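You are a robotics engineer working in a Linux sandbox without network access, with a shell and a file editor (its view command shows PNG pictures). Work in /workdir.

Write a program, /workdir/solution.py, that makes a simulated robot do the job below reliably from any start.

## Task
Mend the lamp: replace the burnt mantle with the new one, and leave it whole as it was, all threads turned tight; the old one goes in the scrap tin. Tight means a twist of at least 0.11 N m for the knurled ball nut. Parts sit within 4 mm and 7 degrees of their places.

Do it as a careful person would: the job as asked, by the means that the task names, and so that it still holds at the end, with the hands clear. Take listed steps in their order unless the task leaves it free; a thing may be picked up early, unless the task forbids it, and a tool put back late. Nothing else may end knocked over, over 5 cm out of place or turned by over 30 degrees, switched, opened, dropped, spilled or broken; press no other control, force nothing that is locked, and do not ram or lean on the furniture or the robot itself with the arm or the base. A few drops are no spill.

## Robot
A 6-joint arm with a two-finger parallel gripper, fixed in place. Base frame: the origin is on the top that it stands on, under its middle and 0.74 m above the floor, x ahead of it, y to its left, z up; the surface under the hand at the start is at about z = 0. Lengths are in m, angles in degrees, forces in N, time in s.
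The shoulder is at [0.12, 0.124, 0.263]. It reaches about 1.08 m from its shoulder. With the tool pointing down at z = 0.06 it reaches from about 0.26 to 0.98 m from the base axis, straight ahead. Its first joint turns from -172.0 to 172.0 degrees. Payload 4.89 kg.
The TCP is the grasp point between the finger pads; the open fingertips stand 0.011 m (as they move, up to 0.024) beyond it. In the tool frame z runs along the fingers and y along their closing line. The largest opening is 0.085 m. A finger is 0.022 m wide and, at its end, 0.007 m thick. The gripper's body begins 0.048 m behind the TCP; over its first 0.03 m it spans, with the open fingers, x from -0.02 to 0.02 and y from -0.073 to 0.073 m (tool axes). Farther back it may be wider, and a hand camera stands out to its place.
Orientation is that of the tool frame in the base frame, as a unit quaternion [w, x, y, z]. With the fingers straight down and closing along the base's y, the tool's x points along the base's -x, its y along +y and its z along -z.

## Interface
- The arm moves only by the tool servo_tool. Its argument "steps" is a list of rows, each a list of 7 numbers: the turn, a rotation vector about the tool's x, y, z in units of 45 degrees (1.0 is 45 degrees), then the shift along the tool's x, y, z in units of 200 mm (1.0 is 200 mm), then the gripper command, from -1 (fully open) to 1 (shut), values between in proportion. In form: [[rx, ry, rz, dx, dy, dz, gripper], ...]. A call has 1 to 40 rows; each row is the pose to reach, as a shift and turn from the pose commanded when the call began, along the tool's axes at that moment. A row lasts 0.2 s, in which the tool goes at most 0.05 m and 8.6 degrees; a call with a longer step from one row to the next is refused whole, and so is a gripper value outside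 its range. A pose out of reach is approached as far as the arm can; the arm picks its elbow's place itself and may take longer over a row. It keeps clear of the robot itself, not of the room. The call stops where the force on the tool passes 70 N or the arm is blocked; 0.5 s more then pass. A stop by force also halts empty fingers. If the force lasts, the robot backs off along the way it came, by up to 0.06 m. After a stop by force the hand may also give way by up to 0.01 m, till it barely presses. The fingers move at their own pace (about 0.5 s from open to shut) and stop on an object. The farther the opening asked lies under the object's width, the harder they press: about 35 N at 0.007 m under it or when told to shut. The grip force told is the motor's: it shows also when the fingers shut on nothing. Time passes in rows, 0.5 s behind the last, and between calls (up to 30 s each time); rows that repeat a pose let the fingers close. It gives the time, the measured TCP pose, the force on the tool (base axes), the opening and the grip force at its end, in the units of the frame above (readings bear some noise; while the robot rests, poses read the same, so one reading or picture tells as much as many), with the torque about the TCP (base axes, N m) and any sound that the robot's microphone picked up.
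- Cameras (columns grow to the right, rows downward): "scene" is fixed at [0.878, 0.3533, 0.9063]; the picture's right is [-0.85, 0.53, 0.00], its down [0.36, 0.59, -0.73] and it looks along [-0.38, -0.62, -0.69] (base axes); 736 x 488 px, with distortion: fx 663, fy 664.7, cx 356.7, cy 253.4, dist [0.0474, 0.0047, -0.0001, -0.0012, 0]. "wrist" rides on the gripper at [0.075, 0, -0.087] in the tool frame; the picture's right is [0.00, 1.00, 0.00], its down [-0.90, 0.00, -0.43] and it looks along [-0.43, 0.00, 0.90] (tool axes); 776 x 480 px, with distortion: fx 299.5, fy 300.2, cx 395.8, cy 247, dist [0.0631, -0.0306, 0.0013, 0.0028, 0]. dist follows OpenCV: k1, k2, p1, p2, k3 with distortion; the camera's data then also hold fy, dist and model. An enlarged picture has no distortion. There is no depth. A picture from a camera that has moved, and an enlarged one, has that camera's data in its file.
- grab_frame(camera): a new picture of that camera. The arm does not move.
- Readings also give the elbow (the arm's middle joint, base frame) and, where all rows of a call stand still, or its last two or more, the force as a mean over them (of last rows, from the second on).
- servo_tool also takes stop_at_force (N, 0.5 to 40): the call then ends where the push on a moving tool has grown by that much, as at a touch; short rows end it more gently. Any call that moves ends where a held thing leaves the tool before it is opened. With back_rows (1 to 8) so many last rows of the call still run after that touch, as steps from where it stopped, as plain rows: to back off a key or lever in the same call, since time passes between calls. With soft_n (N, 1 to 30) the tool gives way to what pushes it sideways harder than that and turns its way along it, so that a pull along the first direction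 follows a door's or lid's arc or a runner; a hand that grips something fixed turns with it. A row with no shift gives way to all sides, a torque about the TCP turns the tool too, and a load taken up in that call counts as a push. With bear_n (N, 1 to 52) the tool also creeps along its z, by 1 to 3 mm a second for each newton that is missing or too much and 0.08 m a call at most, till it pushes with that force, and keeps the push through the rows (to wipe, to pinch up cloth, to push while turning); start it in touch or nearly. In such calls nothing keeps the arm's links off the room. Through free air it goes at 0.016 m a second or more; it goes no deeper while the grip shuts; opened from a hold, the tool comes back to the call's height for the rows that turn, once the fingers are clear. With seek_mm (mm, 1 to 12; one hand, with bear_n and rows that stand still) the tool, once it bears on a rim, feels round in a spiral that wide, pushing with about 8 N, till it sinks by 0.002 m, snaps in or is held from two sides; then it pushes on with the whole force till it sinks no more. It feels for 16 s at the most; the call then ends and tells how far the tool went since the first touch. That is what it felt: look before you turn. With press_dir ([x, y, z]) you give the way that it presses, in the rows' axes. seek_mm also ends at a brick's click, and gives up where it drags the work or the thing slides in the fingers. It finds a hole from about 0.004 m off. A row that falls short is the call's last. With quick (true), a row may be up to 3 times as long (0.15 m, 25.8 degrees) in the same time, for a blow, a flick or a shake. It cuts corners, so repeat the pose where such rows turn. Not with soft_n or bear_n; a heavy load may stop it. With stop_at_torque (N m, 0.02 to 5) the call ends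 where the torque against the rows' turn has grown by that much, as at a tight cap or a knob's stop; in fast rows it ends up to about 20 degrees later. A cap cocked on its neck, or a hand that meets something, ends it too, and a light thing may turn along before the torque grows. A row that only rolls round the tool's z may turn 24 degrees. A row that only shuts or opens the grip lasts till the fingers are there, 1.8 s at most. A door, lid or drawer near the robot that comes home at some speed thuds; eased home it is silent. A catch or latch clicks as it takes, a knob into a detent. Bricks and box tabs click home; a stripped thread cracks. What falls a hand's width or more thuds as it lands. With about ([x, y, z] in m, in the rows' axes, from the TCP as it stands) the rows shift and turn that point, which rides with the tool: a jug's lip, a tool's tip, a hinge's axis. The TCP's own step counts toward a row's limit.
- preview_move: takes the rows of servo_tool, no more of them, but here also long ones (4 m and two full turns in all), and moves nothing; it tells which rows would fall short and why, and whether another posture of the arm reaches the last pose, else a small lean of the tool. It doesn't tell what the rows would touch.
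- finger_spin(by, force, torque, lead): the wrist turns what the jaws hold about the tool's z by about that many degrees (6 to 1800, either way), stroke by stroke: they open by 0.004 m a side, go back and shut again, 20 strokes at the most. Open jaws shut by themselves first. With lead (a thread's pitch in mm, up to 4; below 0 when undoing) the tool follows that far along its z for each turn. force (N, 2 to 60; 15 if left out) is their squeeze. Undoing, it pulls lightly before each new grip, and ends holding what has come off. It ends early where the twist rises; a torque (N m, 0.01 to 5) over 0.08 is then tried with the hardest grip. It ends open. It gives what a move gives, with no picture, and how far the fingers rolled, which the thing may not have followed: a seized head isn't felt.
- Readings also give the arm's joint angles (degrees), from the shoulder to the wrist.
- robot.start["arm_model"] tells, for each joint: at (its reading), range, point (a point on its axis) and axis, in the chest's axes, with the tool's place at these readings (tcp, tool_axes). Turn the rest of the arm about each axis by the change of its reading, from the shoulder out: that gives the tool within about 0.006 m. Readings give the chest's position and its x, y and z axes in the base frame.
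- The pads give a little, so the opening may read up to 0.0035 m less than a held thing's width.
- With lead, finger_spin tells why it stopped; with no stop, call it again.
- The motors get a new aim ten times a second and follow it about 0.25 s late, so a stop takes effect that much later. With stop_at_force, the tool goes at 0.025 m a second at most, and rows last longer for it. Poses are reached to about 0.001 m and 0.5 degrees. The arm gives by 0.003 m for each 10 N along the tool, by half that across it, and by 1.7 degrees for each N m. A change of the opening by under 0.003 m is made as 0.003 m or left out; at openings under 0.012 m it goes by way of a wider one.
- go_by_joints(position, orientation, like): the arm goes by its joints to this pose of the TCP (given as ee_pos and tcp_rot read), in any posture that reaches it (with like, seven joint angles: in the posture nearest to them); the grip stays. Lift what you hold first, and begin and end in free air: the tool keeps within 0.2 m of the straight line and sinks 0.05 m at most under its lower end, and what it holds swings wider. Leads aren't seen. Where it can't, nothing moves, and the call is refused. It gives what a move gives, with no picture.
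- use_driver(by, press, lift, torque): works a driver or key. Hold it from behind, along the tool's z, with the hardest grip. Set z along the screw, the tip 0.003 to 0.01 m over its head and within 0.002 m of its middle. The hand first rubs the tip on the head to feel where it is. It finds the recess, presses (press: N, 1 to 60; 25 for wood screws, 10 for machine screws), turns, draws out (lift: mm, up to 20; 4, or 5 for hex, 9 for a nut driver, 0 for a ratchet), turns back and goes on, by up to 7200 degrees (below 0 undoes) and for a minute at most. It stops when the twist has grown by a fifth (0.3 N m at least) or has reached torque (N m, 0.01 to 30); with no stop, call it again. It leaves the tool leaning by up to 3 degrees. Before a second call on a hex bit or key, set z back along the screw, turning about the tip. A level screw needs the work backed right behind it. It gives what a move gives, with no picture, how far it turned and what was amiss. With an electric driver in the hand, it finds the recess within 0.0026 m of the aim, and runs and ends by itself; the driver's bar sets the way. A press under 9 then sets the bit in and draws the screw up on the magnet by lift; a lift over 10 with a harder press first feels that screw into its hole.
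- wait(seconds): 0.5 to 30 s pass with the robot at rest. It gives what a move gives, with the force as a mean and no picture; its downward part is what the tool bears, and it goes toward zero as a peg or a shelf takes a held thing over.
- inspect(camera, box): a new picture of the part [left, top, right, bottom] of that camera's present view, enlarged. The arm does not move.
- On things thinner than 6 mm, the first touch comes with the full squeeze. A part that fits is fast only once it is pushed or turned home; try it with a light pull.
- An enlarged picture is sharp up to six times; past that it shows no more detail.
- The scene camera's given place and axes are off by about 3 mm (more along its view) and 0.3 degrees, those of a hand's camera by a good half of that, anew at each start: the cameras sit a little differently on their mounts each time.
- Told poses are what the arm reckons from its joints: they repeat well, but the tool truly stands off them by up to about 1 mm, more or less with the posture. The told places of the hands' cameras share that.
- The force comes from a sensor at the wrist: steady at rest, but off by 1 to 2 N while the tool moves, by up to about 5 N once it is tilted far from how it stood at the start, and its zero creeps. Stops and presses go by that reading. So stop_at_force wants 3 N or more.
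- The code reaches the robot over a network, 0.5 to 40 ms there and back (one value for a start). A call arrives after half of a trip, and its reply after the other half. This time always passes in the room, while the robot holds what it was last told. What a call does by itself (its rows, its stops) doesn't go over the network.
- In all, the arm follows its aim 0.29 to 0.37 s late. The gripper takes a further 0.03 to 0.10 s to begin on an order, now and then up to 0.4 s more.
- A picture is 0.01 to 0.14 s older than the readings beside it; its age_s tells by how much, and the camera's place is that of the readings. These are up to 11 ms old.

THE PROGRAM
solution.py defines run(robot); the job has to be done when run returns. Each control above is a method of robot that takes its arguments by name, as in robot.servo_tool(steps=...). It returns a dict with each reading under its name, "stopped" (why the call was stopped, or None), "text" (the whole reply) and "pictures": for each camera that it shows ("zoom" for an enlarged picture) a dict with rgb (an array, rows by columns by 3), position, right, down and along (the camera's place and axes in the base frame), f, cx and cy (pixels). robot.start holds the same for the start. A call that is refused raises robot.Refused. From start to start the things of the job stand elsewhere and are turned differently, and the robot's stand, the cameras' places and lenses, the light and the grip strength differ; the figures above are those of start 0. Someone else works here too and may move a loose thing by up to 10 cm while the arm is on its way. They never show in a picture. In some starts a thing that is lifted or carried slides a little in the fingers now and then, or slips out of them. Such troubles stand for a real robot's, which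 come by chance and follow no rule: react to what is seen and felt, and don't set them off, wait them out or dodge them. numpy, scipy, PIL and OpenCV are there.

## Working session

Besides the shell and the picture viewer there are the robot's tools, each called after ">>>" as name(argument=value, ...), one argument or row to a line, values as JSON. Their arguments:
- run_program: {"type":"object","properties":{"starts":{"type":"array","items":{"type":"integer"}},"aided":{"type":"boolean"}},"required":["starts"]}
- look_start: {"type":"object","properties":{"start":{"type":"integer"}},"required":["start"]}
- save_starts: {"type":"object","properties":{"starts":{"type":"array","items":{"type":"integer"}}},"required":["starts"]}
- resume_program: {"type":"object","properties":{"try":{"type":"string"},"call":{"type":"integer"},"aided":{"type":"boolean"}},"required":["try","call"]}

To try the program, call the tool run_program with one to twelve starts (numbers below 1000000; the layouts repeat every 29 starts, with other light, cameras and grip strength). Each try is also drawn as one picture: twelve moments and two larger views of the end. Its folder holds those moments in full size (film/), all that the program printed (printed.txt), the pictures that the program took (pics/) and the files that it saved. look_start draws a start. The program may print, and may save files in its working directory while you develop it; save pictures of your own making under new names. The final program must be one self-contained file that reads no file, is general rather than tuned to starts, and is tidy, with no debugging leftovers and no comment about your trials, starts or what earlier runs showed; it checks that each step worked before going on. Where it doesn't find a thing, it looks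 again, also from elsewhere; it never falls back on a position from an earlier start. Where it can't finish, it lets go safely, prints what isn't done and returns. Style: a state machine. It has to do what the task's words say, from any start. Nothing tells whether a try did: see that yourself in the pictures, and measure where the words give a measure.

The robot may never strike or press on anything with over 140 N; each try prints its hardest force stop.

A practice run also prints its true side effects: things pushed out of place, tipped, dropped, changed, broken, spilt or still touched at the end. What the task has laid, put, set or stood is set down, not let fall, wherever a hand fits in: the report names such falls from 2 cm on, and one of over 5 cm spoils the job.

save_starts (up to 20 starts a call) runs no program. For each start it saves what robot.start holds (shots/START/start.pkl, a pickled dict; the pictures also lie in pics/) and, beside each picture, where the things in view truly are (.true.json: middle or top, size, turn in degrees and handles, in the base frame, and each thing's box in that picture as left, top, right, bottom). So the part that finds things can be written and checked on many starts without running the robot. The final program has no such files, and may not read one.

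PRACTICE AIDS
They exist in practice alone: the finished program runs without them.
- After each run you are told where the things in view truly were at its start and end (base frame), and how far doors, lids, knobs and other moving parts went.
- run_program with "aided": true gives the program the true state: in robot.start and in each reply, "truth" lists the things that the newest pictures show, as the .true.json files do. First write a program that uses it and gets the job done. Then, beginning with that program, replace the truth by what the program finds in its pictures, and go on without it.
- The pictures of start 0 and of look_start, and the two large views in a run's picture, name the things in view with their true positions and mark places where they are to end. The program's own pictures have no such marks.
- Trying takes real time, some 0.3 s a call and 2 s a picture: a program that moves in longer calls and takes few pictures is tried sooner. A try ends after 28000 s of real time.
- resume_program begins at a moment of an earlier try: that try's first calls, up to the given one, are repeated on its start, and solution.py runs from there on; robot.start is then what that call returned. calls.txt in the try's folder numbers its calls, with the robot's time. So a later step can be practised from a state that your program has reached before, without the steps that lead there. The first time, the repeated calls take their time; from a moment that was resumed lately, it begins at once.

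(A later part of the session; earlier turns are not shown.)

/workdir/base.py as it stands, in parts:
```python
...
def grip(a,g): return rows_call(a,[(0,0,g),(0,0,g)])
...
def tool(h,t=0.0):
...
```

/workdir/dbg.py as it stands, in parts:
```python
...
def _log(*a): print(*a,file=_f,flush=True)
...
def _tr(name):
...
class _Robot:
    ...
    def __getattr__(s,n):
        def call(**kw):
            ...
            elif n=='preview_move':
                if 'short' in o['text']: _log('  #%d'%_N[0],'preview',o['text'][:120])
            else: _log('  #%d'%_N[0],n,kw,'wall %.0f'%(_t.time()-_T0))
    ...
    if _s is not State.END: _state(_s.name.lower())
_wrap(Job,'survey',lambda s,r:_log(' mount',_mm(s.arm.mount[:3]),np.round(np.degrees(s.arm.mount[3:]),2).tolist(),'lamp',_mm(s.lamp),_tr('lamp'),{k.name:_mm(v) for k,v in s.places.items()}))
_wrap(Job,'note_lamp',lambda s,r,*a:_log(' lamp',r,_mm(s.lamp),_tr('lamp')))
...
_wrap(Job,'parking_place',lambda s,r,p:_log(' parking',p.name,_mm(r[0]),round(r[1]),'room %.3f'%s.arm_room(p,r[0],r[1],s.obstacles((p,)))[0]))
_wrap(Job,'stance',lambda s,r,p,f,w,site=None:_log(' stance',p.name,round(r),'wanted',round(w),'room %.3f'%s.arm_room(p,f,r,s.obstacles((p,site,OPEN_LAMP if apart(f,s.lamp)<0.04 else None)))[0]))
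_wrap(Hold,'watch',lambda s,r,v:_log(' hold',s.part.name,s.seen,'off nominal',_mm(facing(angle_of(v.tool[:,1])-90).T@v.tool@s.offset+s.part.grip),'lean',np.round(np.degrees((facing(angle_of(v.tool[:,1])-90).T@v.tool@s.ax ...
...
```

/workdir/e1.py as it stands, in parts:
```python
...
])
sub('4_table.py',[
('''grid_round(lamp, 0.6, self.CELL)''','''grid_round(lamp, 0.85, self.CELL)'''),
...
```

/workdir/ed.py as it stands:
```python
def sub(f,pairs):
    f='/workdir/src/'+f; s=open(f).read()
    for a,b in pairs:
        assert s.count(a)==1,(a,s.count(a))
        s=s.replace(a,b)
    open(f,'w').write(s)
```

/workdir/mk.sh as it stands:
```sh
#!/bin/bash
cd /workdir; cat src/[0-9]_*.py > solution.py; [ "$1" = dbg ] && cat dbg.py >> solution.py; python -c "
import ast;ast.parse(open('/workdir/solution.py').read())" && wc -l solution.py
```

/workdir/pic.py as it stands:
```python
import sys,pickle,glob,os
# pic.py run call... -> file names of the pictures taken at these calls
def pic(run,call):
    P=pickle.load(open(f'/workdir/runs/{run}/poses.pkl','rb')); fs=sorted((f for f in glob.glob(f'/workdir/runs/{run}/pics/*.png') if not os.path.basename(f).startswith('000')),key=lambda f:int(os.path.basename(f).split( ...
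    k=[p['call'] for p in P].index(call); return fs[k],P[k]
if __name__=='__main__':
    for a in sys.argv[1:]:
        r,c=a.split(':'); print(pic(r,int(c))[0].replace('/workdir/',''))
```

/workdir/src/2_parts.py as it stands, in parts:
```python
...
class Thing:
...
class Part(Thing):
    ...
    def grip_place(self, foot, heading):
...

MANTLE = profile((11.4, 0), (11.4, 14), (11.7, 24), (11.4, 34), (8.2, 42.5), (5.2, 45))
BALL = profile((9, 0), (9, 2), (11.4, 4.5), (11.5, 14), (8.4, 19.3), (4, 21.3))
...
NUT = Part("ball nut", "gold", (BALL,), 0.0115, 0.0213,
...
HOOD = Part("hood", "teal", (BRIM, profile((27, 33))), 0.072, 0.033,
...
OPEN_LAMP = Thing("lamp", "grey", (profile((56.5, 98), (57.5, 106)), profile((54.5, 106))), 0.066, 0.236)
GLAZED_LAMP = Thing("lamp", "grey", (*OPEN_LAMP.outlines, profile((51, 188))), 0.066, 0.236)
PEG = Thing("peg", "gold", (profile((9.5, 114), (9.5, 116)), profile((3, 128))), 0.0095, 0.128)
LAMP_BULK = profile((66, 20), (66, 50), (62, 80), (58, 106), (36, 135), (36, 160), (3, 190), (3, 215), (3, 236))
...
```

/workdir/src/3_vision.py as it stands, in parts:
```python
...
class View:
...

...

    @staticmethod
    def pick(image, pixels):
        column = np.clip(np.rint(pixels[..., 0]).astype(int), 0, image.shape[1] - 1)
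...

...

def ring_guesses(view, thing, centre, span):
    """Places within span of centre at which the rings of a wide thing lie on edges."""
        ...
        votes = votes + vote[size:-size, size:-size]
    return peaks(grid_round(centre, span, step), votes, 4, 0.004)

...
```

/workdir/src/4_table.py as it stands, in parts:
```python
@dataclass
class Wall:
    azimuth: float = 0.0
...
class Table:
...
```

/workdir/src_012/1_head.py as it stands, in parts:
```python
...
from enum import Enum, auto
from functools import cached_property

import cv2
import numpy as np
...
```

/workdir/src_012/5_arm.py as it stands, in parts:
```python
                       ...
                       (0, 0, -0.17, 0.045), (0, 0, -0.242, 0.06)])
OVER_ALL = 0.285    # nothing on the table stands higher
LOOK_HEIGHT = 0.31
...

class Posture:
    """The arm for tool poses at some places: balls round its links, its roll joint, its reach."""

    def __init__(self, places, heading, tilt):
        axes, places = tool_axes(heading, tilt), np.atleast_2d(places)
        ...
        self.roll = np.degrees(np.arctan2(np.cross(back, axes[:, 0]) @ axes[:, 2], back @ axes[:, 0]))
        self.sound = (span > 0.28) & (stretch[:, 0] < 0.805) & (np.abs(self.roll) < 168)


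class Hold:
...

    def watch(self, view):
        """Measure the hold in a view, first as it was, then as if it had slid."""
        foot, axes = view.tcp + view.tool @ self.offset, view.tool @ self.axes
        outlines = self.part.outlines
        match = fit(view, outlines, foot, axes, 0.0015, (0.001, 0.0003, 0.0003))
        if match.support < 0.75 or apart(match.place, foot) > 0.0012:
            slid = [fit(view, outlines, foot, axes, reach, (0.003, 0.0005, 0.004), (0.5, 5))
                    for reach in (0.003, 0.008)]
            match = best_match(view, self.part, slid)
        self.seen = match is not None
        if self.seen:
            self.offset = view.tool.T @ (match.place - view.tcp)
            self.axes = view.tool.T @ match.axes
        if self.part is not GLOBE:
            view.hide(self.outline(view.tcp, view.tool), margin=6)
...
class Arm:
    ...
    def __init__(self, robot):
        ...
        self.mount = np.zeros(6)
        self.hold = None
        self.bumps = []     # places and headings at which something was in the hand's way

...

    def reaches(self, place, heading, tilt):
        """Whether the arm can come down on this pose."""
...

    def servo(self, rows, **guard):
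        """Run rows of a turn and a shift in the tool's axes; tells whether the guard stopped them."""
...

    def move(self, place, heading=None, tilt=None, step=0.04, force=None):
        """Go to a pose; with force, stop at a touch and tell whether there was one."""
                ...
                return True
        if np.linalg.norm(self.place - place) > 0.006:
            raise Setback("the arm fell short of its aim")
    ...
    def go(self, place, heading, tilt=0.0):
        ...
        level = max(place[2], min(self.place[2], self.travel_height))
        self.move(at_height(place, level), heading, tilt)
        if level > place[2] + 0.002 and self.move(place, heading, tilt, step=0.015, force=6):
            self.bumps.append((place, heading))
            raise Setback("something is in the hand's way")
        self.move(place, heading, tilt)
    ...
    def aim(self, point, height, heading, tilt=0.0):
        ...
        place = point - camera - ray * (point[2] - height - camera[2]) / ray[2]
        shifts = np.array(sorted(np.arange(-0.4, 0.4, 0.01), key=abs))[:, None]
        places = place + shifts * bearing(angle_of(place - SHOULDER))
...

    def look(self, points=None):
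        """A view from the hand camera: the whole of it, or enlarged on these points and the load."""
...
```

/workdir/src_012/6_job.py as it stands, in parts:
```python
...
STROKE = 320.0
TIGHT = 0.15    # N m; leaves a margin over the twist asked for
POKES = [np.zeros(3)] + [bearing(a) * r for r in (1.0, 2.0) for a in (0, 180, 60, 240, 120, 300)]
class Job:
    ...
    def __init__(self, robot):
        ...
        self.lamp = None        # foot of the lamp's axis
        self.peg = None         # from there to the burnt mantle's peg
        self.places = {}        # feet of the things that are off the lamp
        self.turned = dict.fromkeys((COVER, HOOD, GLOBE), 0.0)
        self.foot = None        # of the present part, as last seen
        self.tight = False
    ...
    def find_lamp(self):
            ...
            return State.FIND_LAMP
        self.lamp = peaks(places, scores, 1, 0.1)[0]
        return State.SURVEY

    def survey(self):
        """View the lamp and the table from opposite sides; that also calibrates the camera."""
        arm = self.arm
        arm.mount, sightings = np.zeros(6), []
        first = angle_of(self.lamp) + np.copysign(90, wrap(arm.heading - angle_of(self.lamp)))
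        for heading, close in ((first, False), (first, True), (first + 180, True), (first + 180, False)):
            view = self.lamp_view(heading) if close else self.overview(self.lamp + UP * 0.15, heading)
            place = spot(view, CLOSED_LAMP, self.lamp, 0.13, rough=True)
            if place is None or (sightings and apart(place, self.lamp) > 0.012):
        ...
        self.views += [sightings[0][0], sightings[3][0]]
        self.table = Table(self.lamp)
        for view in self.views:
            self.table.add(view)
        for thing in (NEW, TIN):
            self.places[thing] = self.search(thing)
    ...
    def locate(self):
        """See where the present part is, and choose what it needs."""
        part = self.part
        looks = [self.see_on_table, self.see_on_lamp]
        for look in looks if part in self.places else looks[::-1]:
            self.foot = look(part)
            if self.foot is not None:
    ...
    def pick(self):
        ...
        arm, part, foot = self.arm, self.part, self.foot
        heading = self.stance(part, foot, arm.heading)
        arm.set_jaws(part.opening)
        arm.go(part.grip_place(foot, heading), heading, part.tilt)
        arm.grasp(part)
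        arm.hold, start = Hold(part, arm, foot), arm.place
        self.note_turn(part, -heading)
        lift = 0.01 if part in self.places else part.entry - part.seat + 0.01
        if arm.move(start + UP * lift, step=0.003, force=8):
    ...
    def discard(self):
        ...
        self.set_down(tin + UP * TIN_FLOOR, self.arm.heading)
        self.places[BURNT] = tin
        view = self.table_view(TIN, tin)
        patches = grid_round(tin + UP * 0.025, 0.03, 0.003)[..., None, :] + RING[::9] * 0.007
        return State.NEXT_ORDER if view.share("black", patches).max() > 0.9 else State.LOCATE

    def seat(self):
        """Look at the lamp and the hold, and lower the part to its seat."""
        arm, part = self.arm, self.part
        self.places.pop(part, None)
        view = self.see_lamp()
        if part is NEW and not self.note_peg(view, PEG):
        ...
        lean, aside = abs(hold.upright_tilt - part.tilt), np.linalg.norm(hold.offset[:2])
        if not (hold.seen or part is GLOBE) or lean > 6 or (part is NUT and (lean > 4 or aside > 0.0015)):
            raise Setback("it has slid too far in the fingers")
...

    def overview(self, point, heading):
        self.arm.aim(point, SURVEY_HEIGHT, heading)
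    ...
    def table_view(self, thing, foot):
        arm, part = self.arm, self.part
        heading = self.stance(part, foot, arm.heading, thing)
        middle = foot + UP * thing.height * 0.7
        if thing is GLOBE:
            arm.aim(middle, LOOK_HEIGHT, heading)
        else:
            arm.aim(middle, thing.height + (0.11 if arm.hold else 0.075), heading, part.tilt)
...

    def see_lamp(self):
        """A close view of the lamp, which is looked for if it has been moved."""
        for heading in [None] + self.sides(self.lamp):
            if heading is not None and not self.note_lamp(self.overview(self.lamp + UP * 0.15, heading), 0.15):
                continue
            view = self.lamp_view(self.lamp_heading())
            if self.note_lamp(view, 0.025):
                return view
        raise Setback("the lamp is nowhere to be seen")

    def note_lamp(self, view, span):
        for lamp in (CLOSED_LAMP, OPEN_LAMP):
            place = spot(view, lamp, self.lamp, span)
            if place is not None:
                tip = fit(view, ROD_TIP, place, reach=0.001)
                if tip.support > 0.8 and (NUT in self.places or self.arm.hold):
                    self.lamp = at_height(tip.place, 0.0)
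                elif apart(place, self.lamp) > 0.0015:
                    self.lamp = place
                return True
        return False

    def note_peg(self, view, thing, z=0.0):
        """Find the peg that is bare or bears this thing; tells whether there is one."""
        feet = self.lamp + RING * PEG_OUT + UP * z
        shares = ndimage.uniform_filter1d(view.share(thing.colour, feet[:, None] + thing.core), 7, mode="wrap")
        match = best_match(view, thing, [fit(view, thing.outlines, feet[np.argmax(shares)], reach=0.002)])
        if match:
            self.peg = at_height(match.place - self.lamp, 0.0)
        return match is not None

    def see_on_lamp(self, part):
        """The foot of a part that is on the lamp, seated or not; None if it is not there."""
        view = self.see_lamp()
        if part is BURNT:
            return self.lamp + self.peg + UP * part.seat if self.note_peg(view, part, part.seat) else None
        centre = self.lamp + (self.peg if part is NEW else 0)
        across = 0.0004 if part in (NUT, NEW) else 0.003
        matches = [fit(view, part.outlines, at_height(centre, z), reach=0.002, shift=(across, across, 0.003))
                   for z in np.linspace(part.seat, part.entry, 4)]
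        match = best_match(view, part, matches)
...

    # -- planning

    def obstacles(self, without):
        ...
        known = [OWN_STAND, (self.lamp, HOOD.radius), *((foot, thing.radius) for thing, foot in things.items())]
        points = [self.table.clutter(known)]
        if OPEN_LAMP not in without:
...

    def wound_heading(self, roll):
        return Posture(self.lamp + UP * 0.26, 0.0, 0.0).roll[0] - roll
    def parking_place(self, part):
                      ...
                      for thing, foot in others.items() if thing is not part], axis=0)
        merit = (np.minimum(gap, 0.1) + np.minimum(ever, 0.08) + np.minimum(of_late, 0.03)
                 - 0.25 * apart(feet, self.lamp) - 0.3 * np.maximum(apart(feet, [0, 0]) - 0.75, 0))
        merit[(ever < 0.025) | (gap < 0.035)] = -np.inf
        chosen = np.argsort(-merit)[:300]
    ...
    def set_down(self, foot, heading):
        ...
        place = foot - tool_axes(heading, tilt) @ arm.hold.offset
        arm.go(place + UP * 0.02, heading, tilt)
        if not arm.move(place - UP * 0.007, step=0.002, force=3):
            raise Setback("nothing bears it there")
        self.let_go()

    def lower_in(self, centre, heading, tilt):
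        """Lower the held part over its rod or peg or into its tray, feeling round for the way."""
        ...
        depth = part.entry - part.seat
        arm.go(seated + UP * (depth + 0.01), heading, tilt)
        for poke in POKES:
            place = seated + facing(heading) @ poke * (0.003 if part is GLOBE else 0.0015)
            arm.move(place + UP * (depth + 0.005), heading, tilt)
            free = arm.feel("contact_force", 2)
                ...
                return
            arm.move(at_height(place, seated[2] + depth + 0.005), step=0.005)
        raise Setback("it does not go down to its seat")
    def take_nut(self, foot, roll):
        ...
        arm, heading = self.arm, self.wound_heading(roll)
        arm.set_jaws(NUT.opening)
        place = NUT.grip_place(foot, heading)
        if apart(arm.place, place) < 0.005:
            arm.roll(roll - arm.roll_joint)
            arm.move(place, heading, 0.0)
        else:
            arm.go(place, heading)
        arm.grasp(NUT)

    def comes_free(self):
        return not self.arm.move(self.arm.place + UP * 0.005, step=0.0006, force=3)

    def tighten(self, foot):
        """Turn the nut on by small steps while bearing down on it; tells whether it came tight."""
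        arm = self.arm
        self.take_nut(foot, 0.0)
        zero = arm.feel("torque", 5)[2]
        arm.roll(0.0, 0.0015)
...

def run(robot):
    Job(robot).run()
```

```bash
cd /workdir && cat > e2.py <<'EOF'
from ed import sub
s=open('src/5_arm.py').read() if 'class Posture' in open('src/5_arm.py').read() else None
import os
print([ (f,'class Posture' in open('src/'+f).read()) for f in os.listdir('src')])
def cut(a,b): i=s.index(a); return s[i:s.index(b,i)]
sub('5_arm.py',[
('OVER_ALL = 0.285 ','OVER_ALL = 0.295 '),
('''    """The arm for tool poses at some places: balls round its links, its roll joint, its reach."""

    def __init__(self, places, heading, tilt):''','''    """The arm for tool poses at some places: balls round its links, its roll joint, its reach."""

    def __init__(self, places, heading, tilt, wall=Wall()):'''),
('''        self.sound = (span > 0.28) & (stretch[:, 0] < 0.805) & (np.abs(self.roll) < 168)
''','''        wall_gap = (wall.gap(self.centres) - self.radii).min(axis=1)
        self.sound = (span > 0.28) & (stretch[:, 0] < 0.805) & (np.abs(self.roll) < 168) & (wall_gap > 0.02)
        outward = np.maximum(0.29 - span, 0) - np.maximum(stretch[:, 0] - 0.795, 0) * 1.2
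        self.relief = (np.cross(left, UP) * outward[:, None]
                       + bearing(wall.azimuth) * np.minimum(wall_gap - 0.03, 0)[:, None])
'''),
(cut('    def watch(self, view):','        self.seen = match'),'''    def watch(self, view):
        """Measure the hold in a view, first as it was, then as if the part had slid or swung."""
        outlines = self.part.outlines + ((GLOBE_FOOT,) if self.part is GLOBE else ())
        foot, axes = view.tcp + view.tool @ self.offset, view.tool @ self.axes
        match = fit(view, outlines, foot, axes, 0.0015, (0.001, 0.0003, 0.0003), (0.3, 0.3))
        if match.support < 0.8 or apart(match.place, foot) > 0.0012:
            pads, matches = view.tcp + view.tool[:, 2] * 0.015, []
            for slide, swing in product((0.0, 0.004, 0.008), (0, -6, 6)):
                swung = turn(view.tool[:, 1] * np.radians(swing))
                matches.append(fit(view, outlines, pads + swung @ (foot - pads) + view.tool[:, 2] * slide,
                                   swung @ axes, 0.003, (0.003, 0.0005, 0.003), (0.5, 3)))
                matches[-1].support -= 5 * slide + 0.005 * abs(swing)
            match = best_match(view, self.part, matches)
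'''),
('''        self.hold = None
        self.bumps''','''        self.wall = Wall()
        self.hold = None
        self.bumps'''),
(cut('    def reaches(self','    def servo('),'''    def meets_itself(self, place, heading, tilt):
        """Whether the arm would meet the robot's body in coming down on this pose."""
        rows = np.array([self.row_to(at_height(place, z), heading, tilt) for z in (LOOK_HEIGHT, place[2])])
        swing = self.swing_to(place, heading, tilt)
        if abs(swing) > 90 and swing * rows[0, 2] > 0:
            rows[:, :3] *= 1 - 360 / np.linalg.norm(rows[0, :3])
        return "body" in self.robot.preview_move(steps=self.steps(rows))["text"]

    def eased(self, place, heading, tilt):
        """A near place at the same height that is within reach and keeps the arm off the wall."""
        for _ in range(4):
            place = place + Posture(place, heading, tilt, self.wall).relief[0]
        return place

    def route(self, place, heading, tilt, step, ease):
        """Poses (x, y, z, heading, tilt) on the way to this one, a row apart."""
        first = np.array([self.heading, self.tilt])
        change = np.array([self.swing_to(place, heading, tilt), tilt - self.tilt])
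        poses = np.array([[*between(self.place, place, share), *(first + share * change)]
                          for share in np.linspace(0, 1, 21)])
        for pose in poses[1:-1] if ease else ():
            pose[:3] = self.eased(pose[:3], *pose[3:])
        legs = np.diff(poses, axis=0)
        rows = np.maximum(np.linalg.norm(legs[:, :3], axis=1) / step, np.linalg.norm(legs[:, 3:], axis=1) / 8)
        rows = np.append(0, np.cumsum(rows + 1e-9))
        marks = np.linspace(0, rows[-1], int(np.ceil(rows[-1])) + 1)[1:]
        return np.column_stack([np.interp(marks, rows, values) for values in poses.T])

'''),
(cut('    def move(self','        if np.linalg.norm(self.place - place) > 0.006'),'''    def move(self, place, heading=None, tilt=None, step=0.04, force=None, ease=False):
        """Go to a pose; with force, stop at a touch and tell whether there was one."""
        poses = self.route(place, self.heading if heading is None else heading,
                           self.tilt if tilt is None else tilt, step, ease)
        most = 20 if np.ptp(poses[:, 3]) > 150 else 39
        for leg in np.array_split(poses, int(np.ceil(len(poses) / most))):
            rows = [self.row_to(pose[:3], *pose[3:]) for pose in leg]
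            if self.servo(rows + rows[-1:], **({"stop_at_force": force} if force else {})):
                return True
'''),
('''        self.move(at_height(place, level), heading, tilt)
''','''        self.move(at_height(place, level), heading, tilt, ease=level > self.travel_height - 0.005)
'''),
(cut('        shifts = np.array(sorted','    def look('),'''        high = self.eased(at_height(place, max(height, self.travel_height)), heading, tilt)
        self.go(self.eased(at_height(high, height), heading, tilt), heading, tilt)

'''),
])
sub('1_head.py',[('from functools import cached_property\n','from functools import cached_property\nfrom itertools import product\n')])
sub('4_table.py',[('@dataclass\nclass Wall','@dataclass(frozen=True)\nclass Wall')])
EOF
head -3 src/5_arm.py; tail -5 src/4_table.py; python e2.py
cat > t16.py <<'EOF'
from t10 import *
from pic import pic
import collections
names={'ball nut':'knurled ball nut','rain cover':'rain cover','hood':'lamp hood','globe':'glass globe','burnt mantle':'burnt mantle','new mantle':'new mantle'}
R=collections.defaultdict(list)
for s in (0,1,4,5,12,14,21,22):
    run=f'012_start{s}'; seen=collections.Counter()
    for p in pickle.load(open(f'runs/{run}/poses.pkl','rb')):
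        if not p['hold']: continue
        f,_=pic(run,p['call'])
        if 'zoom' not in f: continue
        v=View(load(f),p['tcp'],p['width'],p['mount'])
        h=Hold.__new__(Hold); h.part=[q for q in (NUT,COVER,HOOD,GLOBE,BURNT,NEW) if q.name==p['hold'][0]][0]; h.offset,h.axes=p['hold'][1:]; o=h.offset.copy()
        t0=time.time(); h.watch(v); T=p['truth'][names[h.part.name]]
        F=facing(angle_of(v.tool[:,1])-90).T; c=v.tcp+v.tool@(h.offset+h.axes[:,2]*h.part.height/2); e=F@(c-T['centre'])*1e3; lean=np.degrees((F@v.tool@h.axes)[:2,2])
        if not h.seen or np.abs(e).max()>2.2 or abs(np.linalg.norm(lean)-T['tilt'])>1.5 or np.linalg.norm(o-h.offset)>0.003: print(s,p['call'],h.part.name,h.seen,'moved',(h.offset-o)*1e3,'err',e,'lean',lean,'T',T['tilt'],'%.2fs'%(time.time()-t0))
        R[h.part.name].append(e)
for k,a in R.items(): print(k,len(a),np.mean(a,0),np.std(a,0))
EOF
python t16.py
```

```text
# ---------------------------------------------------------------- moving

SHOULDER = np.array([0.06, 0.0, 0.263])
        covered = ndimage.binary_opening(covered, np.ones((4, 4)))
        near = ndimage.binary_dilation(covered, iterations=2)
        return (self.cells[..., None, :] + self.LEVELS)[near[..., None] & ~self.air]


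[('2_parts.py', False), ('1_head.py', False), ('6_job.py', False), ('3_vision.py', False), ('4_table.py', False), ('5_arm.py', True)]
0 138 burnt mantle True moved [ 0.56 -0.12 -0.89] err [-1.66  0.42  0.48] lean [-4.58  0.45] T 0 0.17s
0 166 new mantle True moved [ 0.52  0.   -0.93] err [-2.34 -0.49  1.05] lean [-4.14  0.02] T 0 0.17s
0 190 new mantle True moved [0.28 0.1  4.23] err [-0.24  0.35 -0.78] lean [-0.78 -0.09] T 0 0.16s
0 214 new mantle True moved [1.12 0.03 0.68] err [-3.12 -0.05  1.28] lean [-5.72  0.04] T 1 0.14s
0 238 new mantle True moved [ 0.46 -0.06  4.64] err [-0.97 -0.04 -0.3 ] lean [-1.35  0.09] T 0 0.15s
1 196 new mantle True moved [ 0.16  0.08 -0.7 ] err [-3.18 -0.04  0.86] lean [-4.9  -0.11] T 1 0.15s
4 145 burnt mantle True moved [-0.42  0.17 -1.28] err [-1.66  0.25 -1.23] lean [-4.69 -0.18] T 3 0.16s
4 199 new mantle True moved [1.37 0.18 1.36] err [-4.06  2.01  1.79] lean [-6.03 -0.09] T 1 0.16s
4 228 globe True moved [10.44  0.32  9.64] err [-0.43  0.81 -0.27] lean [7.24 0.2 ] T 7 0.24s
4 409 hood True moved [-0.36  0.17  8.98] err [-1.73 -0.08 -0.18] lean [ 0.27 -0.31] T 0 0.19s
4 471 hood True moved [-0.24  0.12  5.22] err [-1.31  0.23  0.15] lean [-0.53 -0.23] T 0 0.22s
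4 490 hood True moved [-0.05  0.11  3.85] err [-1.67 -0.47 -0.34] lean [-0.14 -0.01] T 0 0.24s
5 172 new mantle True moved [ 0.07  0.2  -1.26] err [-2.37  0.26  0.66] lean [-4.42 -0.19] T 1 0.15s
5 303 hood True moved [-0.26  0.23  5.64] err [0.34 0.95 0.16] lean [-0.86  0.15] T 1 0.24s
5 311 hood True moved [0.06 0.08 4.5 ] err [-0.06  0.18  0.02] lean [-0.82 -0.01] T 1 0.23s
14 136 burnt mantle True moved [ 0.45  0.27 -1.16] err [-2.67 -0.44  0.37] lean [-4.44  0.29] T 1 0.15s
21 156 burnt mantle True moved [-0.18  0.22 -0.72] err [-1.2   0.08  0.88] lean [-4.44  0.15] T 0 0.14s
21 185 new mantle True moved [ 0.29  0.31 -1.07] err [-2.06  0.7   0.42] lean [-4.43 -0.28] T 0 0.16s
21 212 new mantle True moved [ 0.33  0.23 -0.99] err [-2.37  0.09  1.31] lean [-4.75  0.17] T 0 0.17s
21 239 new mantle True moved [ 0.17  0.3  -1.12] err [-1.58 -0.1   1.19] lean [-4.45 -0.28] T 0 0.16s
burnt mantle 9 [-1.11  0.05 -0.87] [0.78 0.41 1.06]
new mantle 17 [-1.41  0.41  0.07] [1.32 0.64 1.01]
globe 9 [-0.18  0.31 -0.34] [0.53 0.75 0.46]
hood 48 [-0.48  0.25 -0.19] [0.93 0.63 0.33]
rain cover 3 [-0.61 -0.05  0.01] [0.25 0.35 0.05]
ball nut 3 [-0.64  0.44  0.09] [0.49 0.47 0.5 ]
```

```bash
cd /workdir && cat > t17.py <<'EOF'
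from t10 import *
from pic import pic
ims=[]
for run,call in (('012_start0',138),('012_start0',166),('012_start0',190),('012_start4',199),('012_start21',185),('012_start4',145)):
    f,p=pic(run,call); v=View(load(f),p['tcp'],p['width'],p['mount']); off,ax=p['hold'][1:]
    m=fit(v,NEW.outlines,v.tcp+v.tool@off,v.tool@ax,0.0015,(0.001,0.0003,0.0003),(.3,.3)); print(run,call,m.support,(v.tool.T@(m.place-v.tcp)-off)*1e3,off*1e3,p['width'])
    im=draw(v,NEW.outlines,m); c=v.project(v.tcp+v.tool[:,2]*0.012).astype(int); x,y=max(c[0]-80,0),max(c[1]-90,0); ims.append(im[y:y+160,x:x+160])
sheet(ims,6,320)
EOF
python t17.py
```

```text
012_start0 138 0.7321428571428571 [ 0.69 -0.06 -0.07] [ 6.55  0.   33.16] 0.0224
012_start0 166 0.631578947368421 [ 0.64 -0.07 -0.07] [ 6.98  0.   33.48] 0.0221
012_start0 190 0.48214285714285715 [ 0.55 -0.   -0.07] [ 7.43  0.   33.06] 0.0221
012_start4 199 0.3620689655172414 [ 0.3   0.01 -0.05] [ 7.32  0.   33.78] 0.0222
012_start21 185 0.6610169491525424 [ 0.35  0.12 -0.02] [ 6.29  0.   33.63] 0.0228
012_start4 145 0.7857142857142857 [-0.49  0.1   0.12] [ 7.11  0.   33.04] 0.0222
```

View /tmp/m.png

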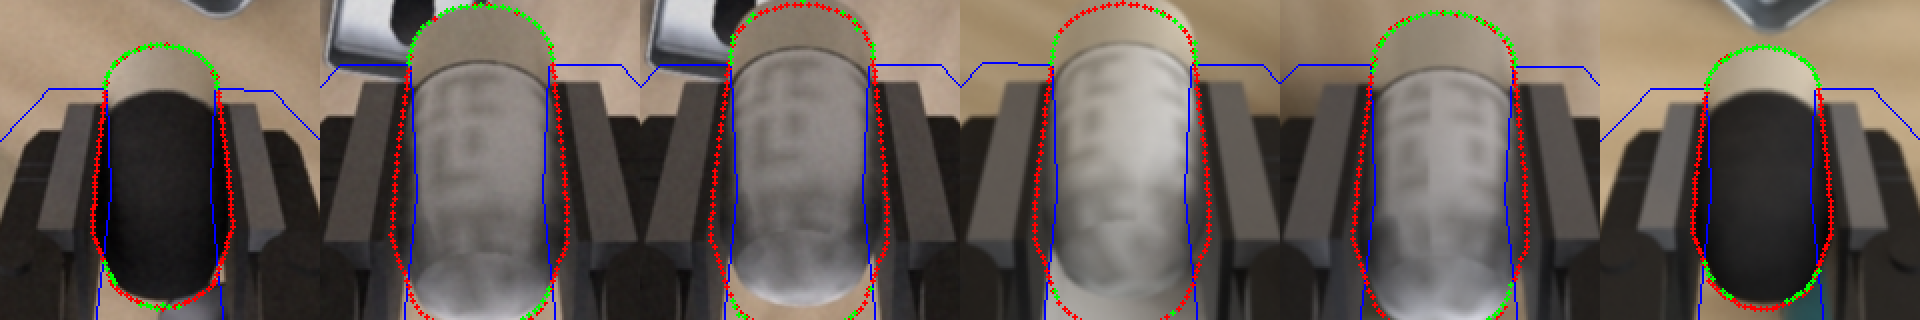

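```bash
cd /workdir && cat > t18.py <<'EOF'
from t10 import *
from pic import pic
items=[]
for s in (0,1,4,5,12,14,21,22):
    run=f'012_start{s}'; seen=set(); txt=open(f'runs/{run}/log.txt').read()
    for p in pickle.load(open(f'runs/{run}/poses.pkl','rb')):
        f,_=pic(run,p['call'])
        if 'zoom' in f and p['hold'] and 'mantle' in p['hold'][0] and p['hold'][0] not in seen and s!=4:
            seen.add(p['hold'][0]); v=View(load(f),p['tcp'],p['width'],p['mount']); items.append((v,v.tcp+v.tool@p['hold'][1]))
    for m in list(re.finditer(r'#(\d+) inspect.*\n  match new mantle.*\n on table new mantle (\[.*?\])',txt))[:1]:
        f,p=pic(run,int(m.group(1))); items.append((View(load(f),p['tcp'],p['width'],p['mount']),np.array(eval(m.group(2)))/1e3))
ims=[]
r=refine('mantle',[(11.4,0),(11.4,12),(11.7,24),(11.2,33),(9,39.5),(5,44)],items,sig=1.0,show=ims)
out=[]
for im,(v,f) in zip(ims,items):
    c=v.project(f+UP*0.022).astype(int); x,y=max(c[0]-90,0),max(c[1]-90,0); out.append(cv2.resize(im[y:y+180,x:x+180],(180,180)))
sheet(out[:16],8,240)
EOF
python t18.py
```

```text
Still running in the background as job /tmp/bash_jobs.1000/082e1d1a71bd (pid 4147).
```

View /tmp/m.png

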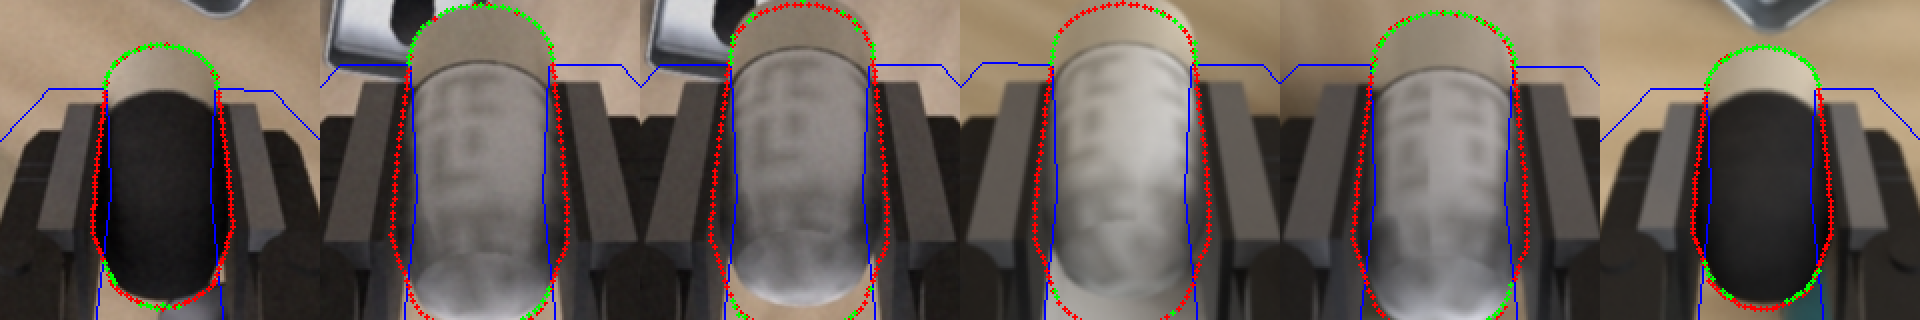

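```bash
cd /workdir && kill -- -$(cat /tmp/bash_jobs.1000/082e1d1a71bd/pid); python - <<'EOF'
s=open('/workdir/t18.py').read(); s=s[:s.index('ims=[]')]
s+='''
hold=[i for i in items if i[1][2]>0.05]; tab=[i for i in items if i[1][2]<=0.05]
for top in ([(11.4,34),(8.2,42.5),(5.2,45)],[(11.2,33),(8,41.5),(4,45)],[(11.2,32),(8,41),(3,45)],[(11.2,32),(8,41),(5,43.5)],[(11,32),(8,40),(5,43)],[(11.4,32),(9,39),(6,43)],[(11,33),(6.5,43)],[(11.4,34),(6,44)],[(11.4,32),(5,45)],[(11.4,30),(10,36),(6,42),(2,45)]):
    prof=(profile((11.4,0),(11.4,14),(11.7,24),*top),)
    a=[fit(v,prof,f,reach=.0015,shift=(.001,.001,.0003)) for v,f in hold]; b=[fit(v,prof,f,reach=.0015) for v,f in tab]
    print(top,'hold %.2f min %.2f'%(np.mean([m.support for m in a]),min(m.support for m in a)),'dx %.2f'%np.mean([(m.place-f)@v.tool[:,0]*1e3 for m,(v,f) in zip(a,hold)]),'table %.2f'%np.mean([m.support for m in b]),'dx %.2f'%np.mean([(m.place-f)@v.tool[:,0]*1e3 for m,(v,f) in zip(b,tab)]))
'''
open('/workdir/t18.py','w').write(s)
EOF
OMP_NUM_THREADS=1 timeout 300 python t18.py
```

```text
[(11.4, 34), (8.2, 42.5), (5.2, 45)] hold 0.68 min 0.61 dx 0.32 table 0.94 dx -0.01
[(11.2, 33), (8, 41.5), (4, 45)] hold 0.86 min 0.80 dx 0.32 table 0.82 dx -0.05
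[(11.2, 32), (8, 41), (3, 45)] hold 0.76 min 0.68 dx 0.31 table 0.74 dx -0.02
[(11.2, 32), (8, 41), (5, 43.5)] hold 0.73 min 0.63 dx 0.31 table 0.74 dx -0.02
[(11, 32), (8, 40), (5, 43)] hold 0.65 min 0.53 dx 0.22 table 0.75 dx -0.01
[(11.4, 32), (9, 39), (6, 43)] hold 0.79 min 0.70 dx 0.31 table 0.80 dx -0.03
[(11, 33), (6.5, 43)] hold 0.81 min 0.76 dx 0.32 table 0.69 dx -0.01
[(11.4, 34), (6, 44)] hold 0.73 min 0.64 dx 0.32 table 0.96 dx -0.06
[(11.4, 32), (5, 45)] hold 0.66 min 0.52 dx 0.32 table 0.76 dx -0.01
[(11.4, 30), (10, 36), (6, 42), (2, 45)] hold 0.65 min 0.52 dx 0.21 table 0.72 dx -0.01
```

```bash
cd /workdir && python - <<'EOF'
s=open('/workdir/t18.py').read(); a=s.index('for top in'); b=s.index('\n',a)
s=s[:a]+'for top in [[(11.4,z1),(r2,z2),(r3,45)] for z1 in (33.5,34.5) for r2,z2 in ((8,41.5),(7.5,42),(8.5,40.5),(7,43)) for r3 in (3.5,4.3)]:'+s[b:]
open('/workdir/t18.py','w').write(s)
EOF
OMP_NUM_THREADS=1 timeout 300 python t18.py
```

```text
[(11.4, 33.5), (8, 41.5), (3.5, 45)] hold 0.89 min 0.73 dx 0.32 table 0.98 dx -0.12
[(11.4, 33.5), (8, 41.5), (4.3, 45)] hold 0.83 min 0.77 dx 0.32 table 0.98 dx -0.12
[(11.4, 33.5), (7.5, 42), (3.5, 45)] hold 0.87 min 0.80 dx 0.31 table 0.93 dx -0.12
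[(11.4, 33.5), (7.5, 42), (4.3, 45)] hold 0.80 min 0.75 dx 0.32 table 0.93 dx -0.12
[(11.4, 33.5), (8.5, 40.5), (3.5, 45)] hold 0.82 min 0.77 dx 0.32 table 0.99 dx -0.11
[(11.4, 33.5), (8.5, 40.5), (4.3, 45)] hold 0.78 min 0.72 dx 0.32 table 0.99 dx -0.11
[(11.4, 33.5), (7, 43), (3.5, 45)] hold 0.88 min 0.76 dx 0.33 table 0.93 dx -0.12
[(11.4, 33.5), (7, 43), (4.3, 45)] hold 0.83 min 0.75 dx 0.33 table 0.93 dx -0.12
[(11.4, 34.5), (8, 41.5), (3.5, 45)] hold 0.89 min 0.74 dx 0.32 table 0.98 dx -0.01
[(11.4, 34.5), (8, 41.5), (4.3, 45)] hold 0.84 min 0.79 dx 0.32 table 0.98 dx -0.01
[(11.4, 34.5), (7.5, 42), (3.5, 45)] hold 0.88 min 0.80 dx 0.32 table 0.97 dx -0.00
[(11.4, 34.5), (7.5, 42), (4.3, 45)] hold 0.81 min 0.77 dx 0.32 table 0.97 dx -0.00
[(11.4, 34.5), (8.5, 40.5), (3.5, 45)] hold 0.81 min 0.75 dx 0.32 table 0.98 dx -0.01
[(11.4, 34.5), (8.5, 40.5), (4.3, 45)] hold 0.78 min 0.74 dx 0.32 table 0.98 dx -0.01
[(11.4, 34.5), (7, 43), (3.5, 45)] hold 0.90 min 0.81 dx 0.33 table 0.97 dx -0.00
[(11.4, 34.5), (7, 43), (4.3, 45)] hold 0.84 min 0.77 dx 0.32 table 0.97 dx -0.00
```

```bash
cd /workdir && python - <<'EOF'
from ed import sub
sub('2_parts.py',[('(11.4, 34), (8.2, 42.5), (5.2, 45))','(11.4, 34.5), (7, 43), (3.5, 45))')])
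sub('5_arm.py',[('''                matches[-1].support -= 5 * slide + 0.005 * abs(swing)
            match = best_match(view, self.part, matches)
''','''            for match in matches:
                match.support -= 0.8 * np.linalg.norm(match.axes[:, 2] - axes[:, 2])
            match = best_match(view, self.part, matches)
'''),('if match.support < 0.8 or','if match.support < 0.75 or')])
EOF
OMP_NUM_THREADS=1 timeout 500 python t16.py
```

```text
0 214 new mantle True moved [0.45 0.07 3.92] err [ 1.1   0.05 -1.65] lean [1.62 0.18] T 1 0.16s
0 238 new mantle True moved [ 1.28 -0.06  2.13] err [-3.16 -0.03  1.95] lean [-3.58  0.11] T 0 0.15s
4 145 burnt mantle True moved [-0.49  0.11  0.07] err [ 0.54  0.17 -2.47] lean [ 0.04 -0.26] T 3 0.01s
4 199 new mantle True moved [0.98 0.18 3.65] err [-1.06  1.95 -0.24] lean [-0.6  -0.22] T 1 0.16s
4 228 globe True moved [10.44  0.32  9.64] err [-0.43  0.81 -0.27] lean [7.24 0.2 ] T 7 0.24s
4 409 hood True moved [-0.36  0.17  8.98] err [-1.73 -0.08 -0.18] lean [ 0.27 -0.31] T 0 0.19s
4 471 hood True moved [-0.23  0.12  5.22] err [-1.31  0.23  0.15] lean [-0.5  -0.23] T 0 0.11s
4 490 hood True moved [-0.06  0.1   3.86] err [-1.66 -0.47 -0.35] lean [-0.15 -0.02] T 0 0.11s
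5 303 hood True moved [-0.26  0.23  5.65] err [0.34 0.95 0.15] lean [-0.84  0.15] T 1 0.11s
5 311 hood True moved [0.06 0.08 4.51] err [-0.06  0.18  0.01] lean [-0.83 -0.01] T 1 0.19s
burnt mantle 9 [-0.51 -0.02 -0.75] [0.74 0.45 0.68]
new mantle 17 [-0.63  0.34 -0.07] [0.92 0.65 0.72]
globe 9 [-0.18  0.31 -0.34] [0.53 0.75 0.46]
hood 48 [-0.48  0.25 -0.19] [0.93 0.63 0.33]
rain cover 3 [-0.61 -0.05  0.01] [0.25 0.35 0.05]
ball nut 3 [-0.64  0.44  0.09] [0.49 0.47 0.5 ]
```

```bash
cd /workdir && cat > e3.py <<'EOF'
from ed import sub
s=open('src/6_job.py').read()
def cut(a,b): i=s.index(a); return s[i:s.index(b,i)]
sub('2_parts.py',[('''GLAZED_LAMP = Thing("lamp", "grey", (*OPEN_LAMP.outlines, profile((51, 188))), 0.066, 0.236)
''','')])
sub('3_vision.py',[('''def ring_guesses(view, thing, centre, span):''','''def ring_guesses(view, thing, centre, span, count=4):'''),
('votes, 4, 0.004)','votes, count, 0.004)')])
sub('5_arm.py',[('''            self.bumps.append((place, heading))
''','''            self.bumps += [] if self.hold else [(place, heading)]
'''),
('''        wall_gap = (wall.gap(self.centres) - self.radii).min(axis=1)
        self.sound = (span > 0.28) & (stretch[:, 0] < 0.805) & (np.abs(self.roll) < 168) & (wall_gap > 0.02)
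''','''        self.wall_gap = (wall.gap(self.centres) - self.radii).min(axis=1)
        self.sound = (span > 0.28) & (stretch[:, 0] < 0.805) & (np.abs(self.roll) < 168) & (self.wall_gap > 0.02)
'''),('np.minimum(wall_gap - 0.03, 0)','np.minimum(self.wall_gap - 0.03, 0)')])
sub('6_job.py',[
('TIGHT = 0.15 ','TIGHT = 0.16 '),
('''        self.peg = None ''','''        self.trust = 0.0        # weight of the sightings that gave it; 0 if it is in doubt
        self.peg = None '''),
('''        self.foot = None  ''','''        self.homes = {}         # headings at which parts were taken off the lamp
        self.foot = None  '''),
('''        self.lamp = peaks(places, scores, 1, 0.1)[0]
''','''        self.lamp = peaks(places, scores, 1, 0.1)[0]
        self.map_table()
'''),
('''        self.table = Table(self.lamp)
        for view in self.views:
            self.table.add(view)
''','''        self.trust = 1.0
        self.map_table()
'''),
('''        part = self.part
        looks = [''','''        part = self.part
        if not self.trust:
            self.see_lamp()
        looks = ['''),
('''        heading = self.stance(part, foot, arm.heading)
        arm.set_jaws(part.opening)
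''','''        heading = self.stance(part, foot)
        if heading is None:
            raise Setback("the arm has no room to get at it")
        arm.set_jaws(part.opening)
'''),
('''        self.note_turn(part, -heading)
''','''        self.homes.setdefault(part, heading)
        self.note_turn(part, -heading)
'''),
(cut('''        self.places[BURNT] = tin
''','''    def seat(self)'''),'''        self.places[BURNT] = tin
        view = self.table_view(TIN, tin)
        tin = spot(view, TIN, tin, 0.03)
        if tin is not None:
            patches = grid_round(tin + UP * 0.025, 0.021, 0.003)[..., None, :] + RING[::9] * 0.007
            if view.share("black", patches).max() > 0.9:
                return State.NEXT_ORDER
        return State.LOCATE

'''),
('''        if not (hold.seen or part is GLOBE) or lean > 6 or''','''        if not hold.seen or lean > 6 or'''),
('''        arm = self.arm
        if not arm.hold:
            arm.set_jaws(max(arm.opening, self.part.opening))
        arm.rise()
        if self.table is None or TIN not in self.places:
''','''        arm, self.trust = self.arm, 0.0
        if not arm.hold:
            arm.set_jaws(max(arm.opening, self.part.opening))
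        arm.rise()
        if TIN not in self.places:
'''),
('''    def overview(self, point, heading):''','''    def map_table(self):
        self.table = Table(self.lamp)
        for view in self.views:
            self.table.add(view)
        self.arm.wall = self.table.wall()

    def overview(self, point, heading):'''),
('''        heading = self.stance(part, foot, arm.heading, thing)
        middle = foot + UP * thing.height * 0.7
        if thing is GLOBE:
            arm.aim(middle, LOOK_HEIGHT, heading)
''','''        heading = self.stance(part, foot, thing)
        middle = foot + UP * thing.height * 0.7
        if heading is None or thing is GLOBE:
            arm.aim(middle, arm.travel_height, arm.heading if heading is None else heading)
'''),
(cut('    def see_lamp(self):','    # -- planning'),'''    def see_lamp(self):
        """A close view of the lamp, which is looked for if it has been moved."""
        arm = self.arm
        for heading in [None] + ([arm.heading] if arm.hold else self.sides(self.lamp)):
            if heading is None or self.note_lamp(self.overview(self.lamp + UP * 0.15, heading), 0.15, 0.01):
                view = self.lamp_view(self.lamp_heading())
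                if self.note_lamp(view, 0.025, 0.1 if arm.hold else 1.0):
                    return view
        raise Setback("the lamp is nowhere to be seen")

    def note_lamp(self, view, span, weight):
        """Find the lamp within span, and weigh that against earlier sightings unless it has moved."""
        matches = []
        for form in (CLOSED_LAMP, OPEN_LAMP):
            guesses = ring_guesses(view, form, self.lamp, span, 8)
            fits = [fit(view, form.outlines, guess, reach=0.0012) for guess in [self.lamp] + guesses]
            matches += [best_match(view, form, fits[:1], 0.55), best_match(view, form, fits[1:], 0.7)]
        match = max(filter(None, matches), key=lambda match: match.support, default=None)
        if match:
            self.trust = weight + (self.trust / 2 if apart(match.place, self.lamp) < 0.003 else 0.0)
            self.lamp = self.lamp + (at_height(match.place, 0.0) - self.lamp) * weight / self.trust
        return match is not None

    def note_peg(self, view, thing, z=0.0):
        """Find the peg that is bare or bears this thing; tells whether there is one."""
        feet = self.lamp + RING * PEG_OUT + UP * z
        shares = ndimage.uniform_filter1d(view.share(thing.colour, feet[:, None] + thing.core), 7, mode="wrap")
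        guesses = feet.take(np.argmax(shares) + np.arange(-3, 4), axis=0, mode="wrap")
        match = best_match(view, thing, [fit(view, thing.outlines, guess, reach=0.0015) for guess in guesses])
        if match:
            self.peg = at_height(match.place - self.lamp, 0.0)
        return match is not None

    def see_on_lamp(self, part):
        """The foot of a part that is on the lamp, seated or not; None if it is not there."""
        view = self.see_lamp()
        if part is BURNT:
            return self.lamp + self.peg + UP * part.seat if self.note_peg(view, part, part.seat) else None
        if part is NEW:
            matches = [fit(view, part.outlines, self.lamp + self.peg + UP * part.seat, reach=0.002)]
        else:
            across = 0.0004 if part is NUT else 0.003
            matches = [fit(view, part.outlines, self.lamp + UP * z, reach=0.002, shift=(across, across, 0.003))
                       for z in np.arange(part.seat, part.entry + 0.004, 0.004)]
        match = best_match(view, part, matches)
        return match and match.place

'''),
('self.table.clutter(known)','self.table.clutter(known, self.arm.wall)'),
(cut('''    @staticmethod
    def arm_room''','    def wound_heading'),'''    def arm_room(self, part, feet, heading, obstacles):
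        """The room left round the arm while it grips the part at these feet; -1 if it can't."""
        places = np.atleast_2d(part.grip_place(feet, heading))
        low, high = (Posture(poses, heading, part.tilt, self.arm.wall)
                     for poses in (places, places * [1, 1, 0] + UP * (OVER_ALL + part.grip[2])))
        gaps = (obstacles.query(low.centres, distance_upper_bound=0.14)[0] - low.radii).min(axis=1)
        return np.where(low.sound & high.sound, np.clip(np.minimum(gaps, low.wall_gap), None, 0.07), -1.0)

    def stance(self, part, foot, site=None):
        """The heading at which the arm has room to hold the part at this foot; None if there is none.

        Mantles on the lamp are held from outside; other parts go back the way round that they were.
        """
        arm, on_lamp = self.arm, apart(foot, self.lamp) < 0.04
        wanted, turns = arm.heading, np.arange(-180, 180, 15)
        costs = 0.00005 * np.abs(turns)
        if on_lamp and part in (BURNT, NEW):
            wanted, turns = angle_of(self.lamp - foot), np.arange(-16, 17, 4)
            costs = 0.0005 * np.abs(turns)
        elif part in self.turned and part in self.homes:
            wanted = -self.turned[part] if arm.hold else self.homes[part] + self.turned[part]
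            costs = costs + 0.04 * (turns != 0)
        obstacles = self.obstacles((part, site, OPEN_LAMP if on_lamp else None))
        headings = wanted + turns
        room = np.array([self.arm_room(part, foot, heading, obstacles)[0] for heading in headings])
        bumps = sum(np.abs(wrap(headings - heading)) < 25
                    for place, heading in arm.bumps if apart(place, foot) < 0.06)
        best = [headings[k] for k in np.argsort(costs + 0.03 * bumps - room) if room[k] > -0.04]
        clear = (heading for heading in best
                 if not arm.meets_itself(part.grip_place(foot, heading), heading, part.tilt))
        return next(clear, best[0] if best else None)

    def lamp_heading(self):
        arm, part = self.arm, self.part
        if not arm.hold:
            return arm.heading
        if part is NUT:
            return self.wound_heading(-STROKE / 2)
        heading = self.stance(part, self.lamp + (self.peg if part is NEW else 0) + UP * part.seat)
        if heading is None:
            raise Setback("the arm has no room at the lamp")
        return heading

'''),
('''        merit = (np.minimum(gap, 0.1) + np.minimum(ever, 0.08) + np.minimum(of_late, 0.03)
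                 - 0.25 * apart(feet, self.lamp) - 0.3 * np.maximum(apart(feet, [0, 0]) - 0.75, 0))
''','''        awkward = (np.maximum(np.abs(apart(feet, [0, 0]) - 0.61) - 0.13, 0)
                   + np.maximum(0.25 - self.arm.wall.gap(feet), 0) / 2)
        merit = (np.minimum(gap, 0.1) + np.minimum(ever, 0.08) + np.minimum(of_late, 0.03)
                 - 0.25 * apart(feet, self.lamp) - awkward)
'''),
('''            raise Setback("nothing bears it there")
''','''            raise Setback("nothing bears it there")
        if arm.place[2] > place[2] + 0.013:
            raise Setback("something is in its way there")
'''),
('arm.go(place + UP * 0.02, heading, tilt)','arm.go(place + UP * 0.025, heading, tilt)'),
('arm.go(seated + UP * (depth + 0.01), heading, tilt)','arm.go(seated + UP * (depth + 0.014), heading, tilt)'),
('arm.move(place + UP * (depth + 0.005), heading, tilt)','arm.move(place + UP * (depth + 0.008), heading, tilt)'),
('seated[2] + depth + 0.005), step','seated[2] + depth + 0.008), step'),
(cut('''        self.take_nut(foot, 0.0)
''','''def run(robot)'''),'''        arm.set_jaws(NUT.opening)
        zero, twists = arm.feel("torque", 4)[2], []
        self.take_nut(foot, 0.0)
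        arm.roll(0.0, 0.0015)
        for _ in range(20):
            arm.roll(2.5)
            twists.append(arm.reading["torque"][2] - zero)
            if np.sum(np.array(twists) > TIGHT) == 3 or twists[-1] > 1.6 * TIGHT:
                return True
        return False


'''),
])
d=open('dbg.py').read()
d=d.replace("""lambda s,r,p,f,w,site=None:_log(' stance',p.name,round(r),'wanted',round(w),'room %.3f'%s.arm_room(p,f,r,""","""lambda s,r,p,f,site=None:_log(' stance',p.name,r and round(r),'turned',s.turned.get(p),'room %.3f'%s.arm_room(p,f,r or 0,""")
d=d.replace("_tr('lamp'),{k.name","_tr('lamp'),s.arm.wall,{k.name")
d=d.replace("if 'short' in o['text']: _log","if 'body' in o['text']: _log")
open('dbg.py','w').write(d)
EOF
python e3.py && ./mk.sh dbg && cat > t19.py <<'EOF'
from t12 import *
R=collections.defaultdict(list)
for s,call,st,v,L,on,p in items():
    key=(p['hold'][0] if p['hold'] else '-',on)
    if len(R[key])>=11 : continue
    j=Job.__new__(Job); out=[]
    ref=max((fit(v,(CLOSED_LAMP if on>1 else OPEN_LAMP).outlines,L+d,reach=.0015) for d in [np.zeros(3)]+list(RING[::12]*0.002)),key=lambda m:m.support).place
    for d in ([0.0005,0.0005,0],[0.012,-0.008,0],[-0.04,0.02,0],[0.03,0.05,0]):
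        j.lamp=ref+d; j.trust=0; ok=j.note_lamp(v,0.025,1.0); out.append(apart(j.lamp,ref)*1e3 if ok else -1)
    R[key].append(out)
for k,a in R.items():
    a=np.array(a); print(k,len(a),'near: miss',(a[:,0]<0).sum(),'max %.1f'%a[:,0].max(),'| moved 14mm: miss',(a[:,1]<0).sum(),'wrong',(a[:,1]>2).sum(),'| far: false',(a[:,2:]>2).sum())
EOF
OMP_NUM_THREADS=1 timeout 560 python t19.py
```

```text
1406 solution.py
('-', 4) 11 near: miss 0 max 0.0 | moved 14mm: miss 0 wrong 0 | far: false 0
('-', 3) 11 near: miss 0 max 0.0 | moved 14mm: miss 0 wrong 0 | far: false 0
('-', 2) 11 near: miss 0 max 0.0 | moved 14mm: miss 0 wrong 0 | far: false 0
('-', 1) 11 near: miss 0 max 0.0 | moved 14mm: miss 0 wrong 0 | far: false 0
('-', 0) 11 near: miss 0 max 0.0 | moved 14mm: miss 0 wrong 0 | far: false 0
('new mantle', 0) 11 near: miss 0 max 0.0 | moved 14mm: miss 0 wrong 0 | far: false 0
('globe', 0) 9 near: miss 1 max 0.0 | moved 14mm: miss 1 wrong 0 | far: false 0
('hood', 1) 11 near: miss 0 max 0.0 | moved 14mm: miss 0 wrong 0 | far: false 0
('rain cover', 2) 3 near: miss 0 max 0.0 | moved 14mm: miss 0 wrong 0 | far: false 0
('ball nut', 3) 3 near: miss 0 max 0.0 | moved 14mm: miss 0 wrong 0 | far: false 0
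```

```bash
cd /workdir && python - <<'EOF'
from ed import sub
sub('6_job.py',[('''                if self.note_lamp(view, 0.025, 0.1 if arm.hold else 1.0):
''','''                if self.note_lamp(view, 0.025, 0.1 if arm.hold else 1.0) or (arm.hold and heading is not None):
''')])
EOF
./mk.sh dbg; python -m pyflakes solution.py 2>/dev/null | head
```

```text
1406 solution.py
```

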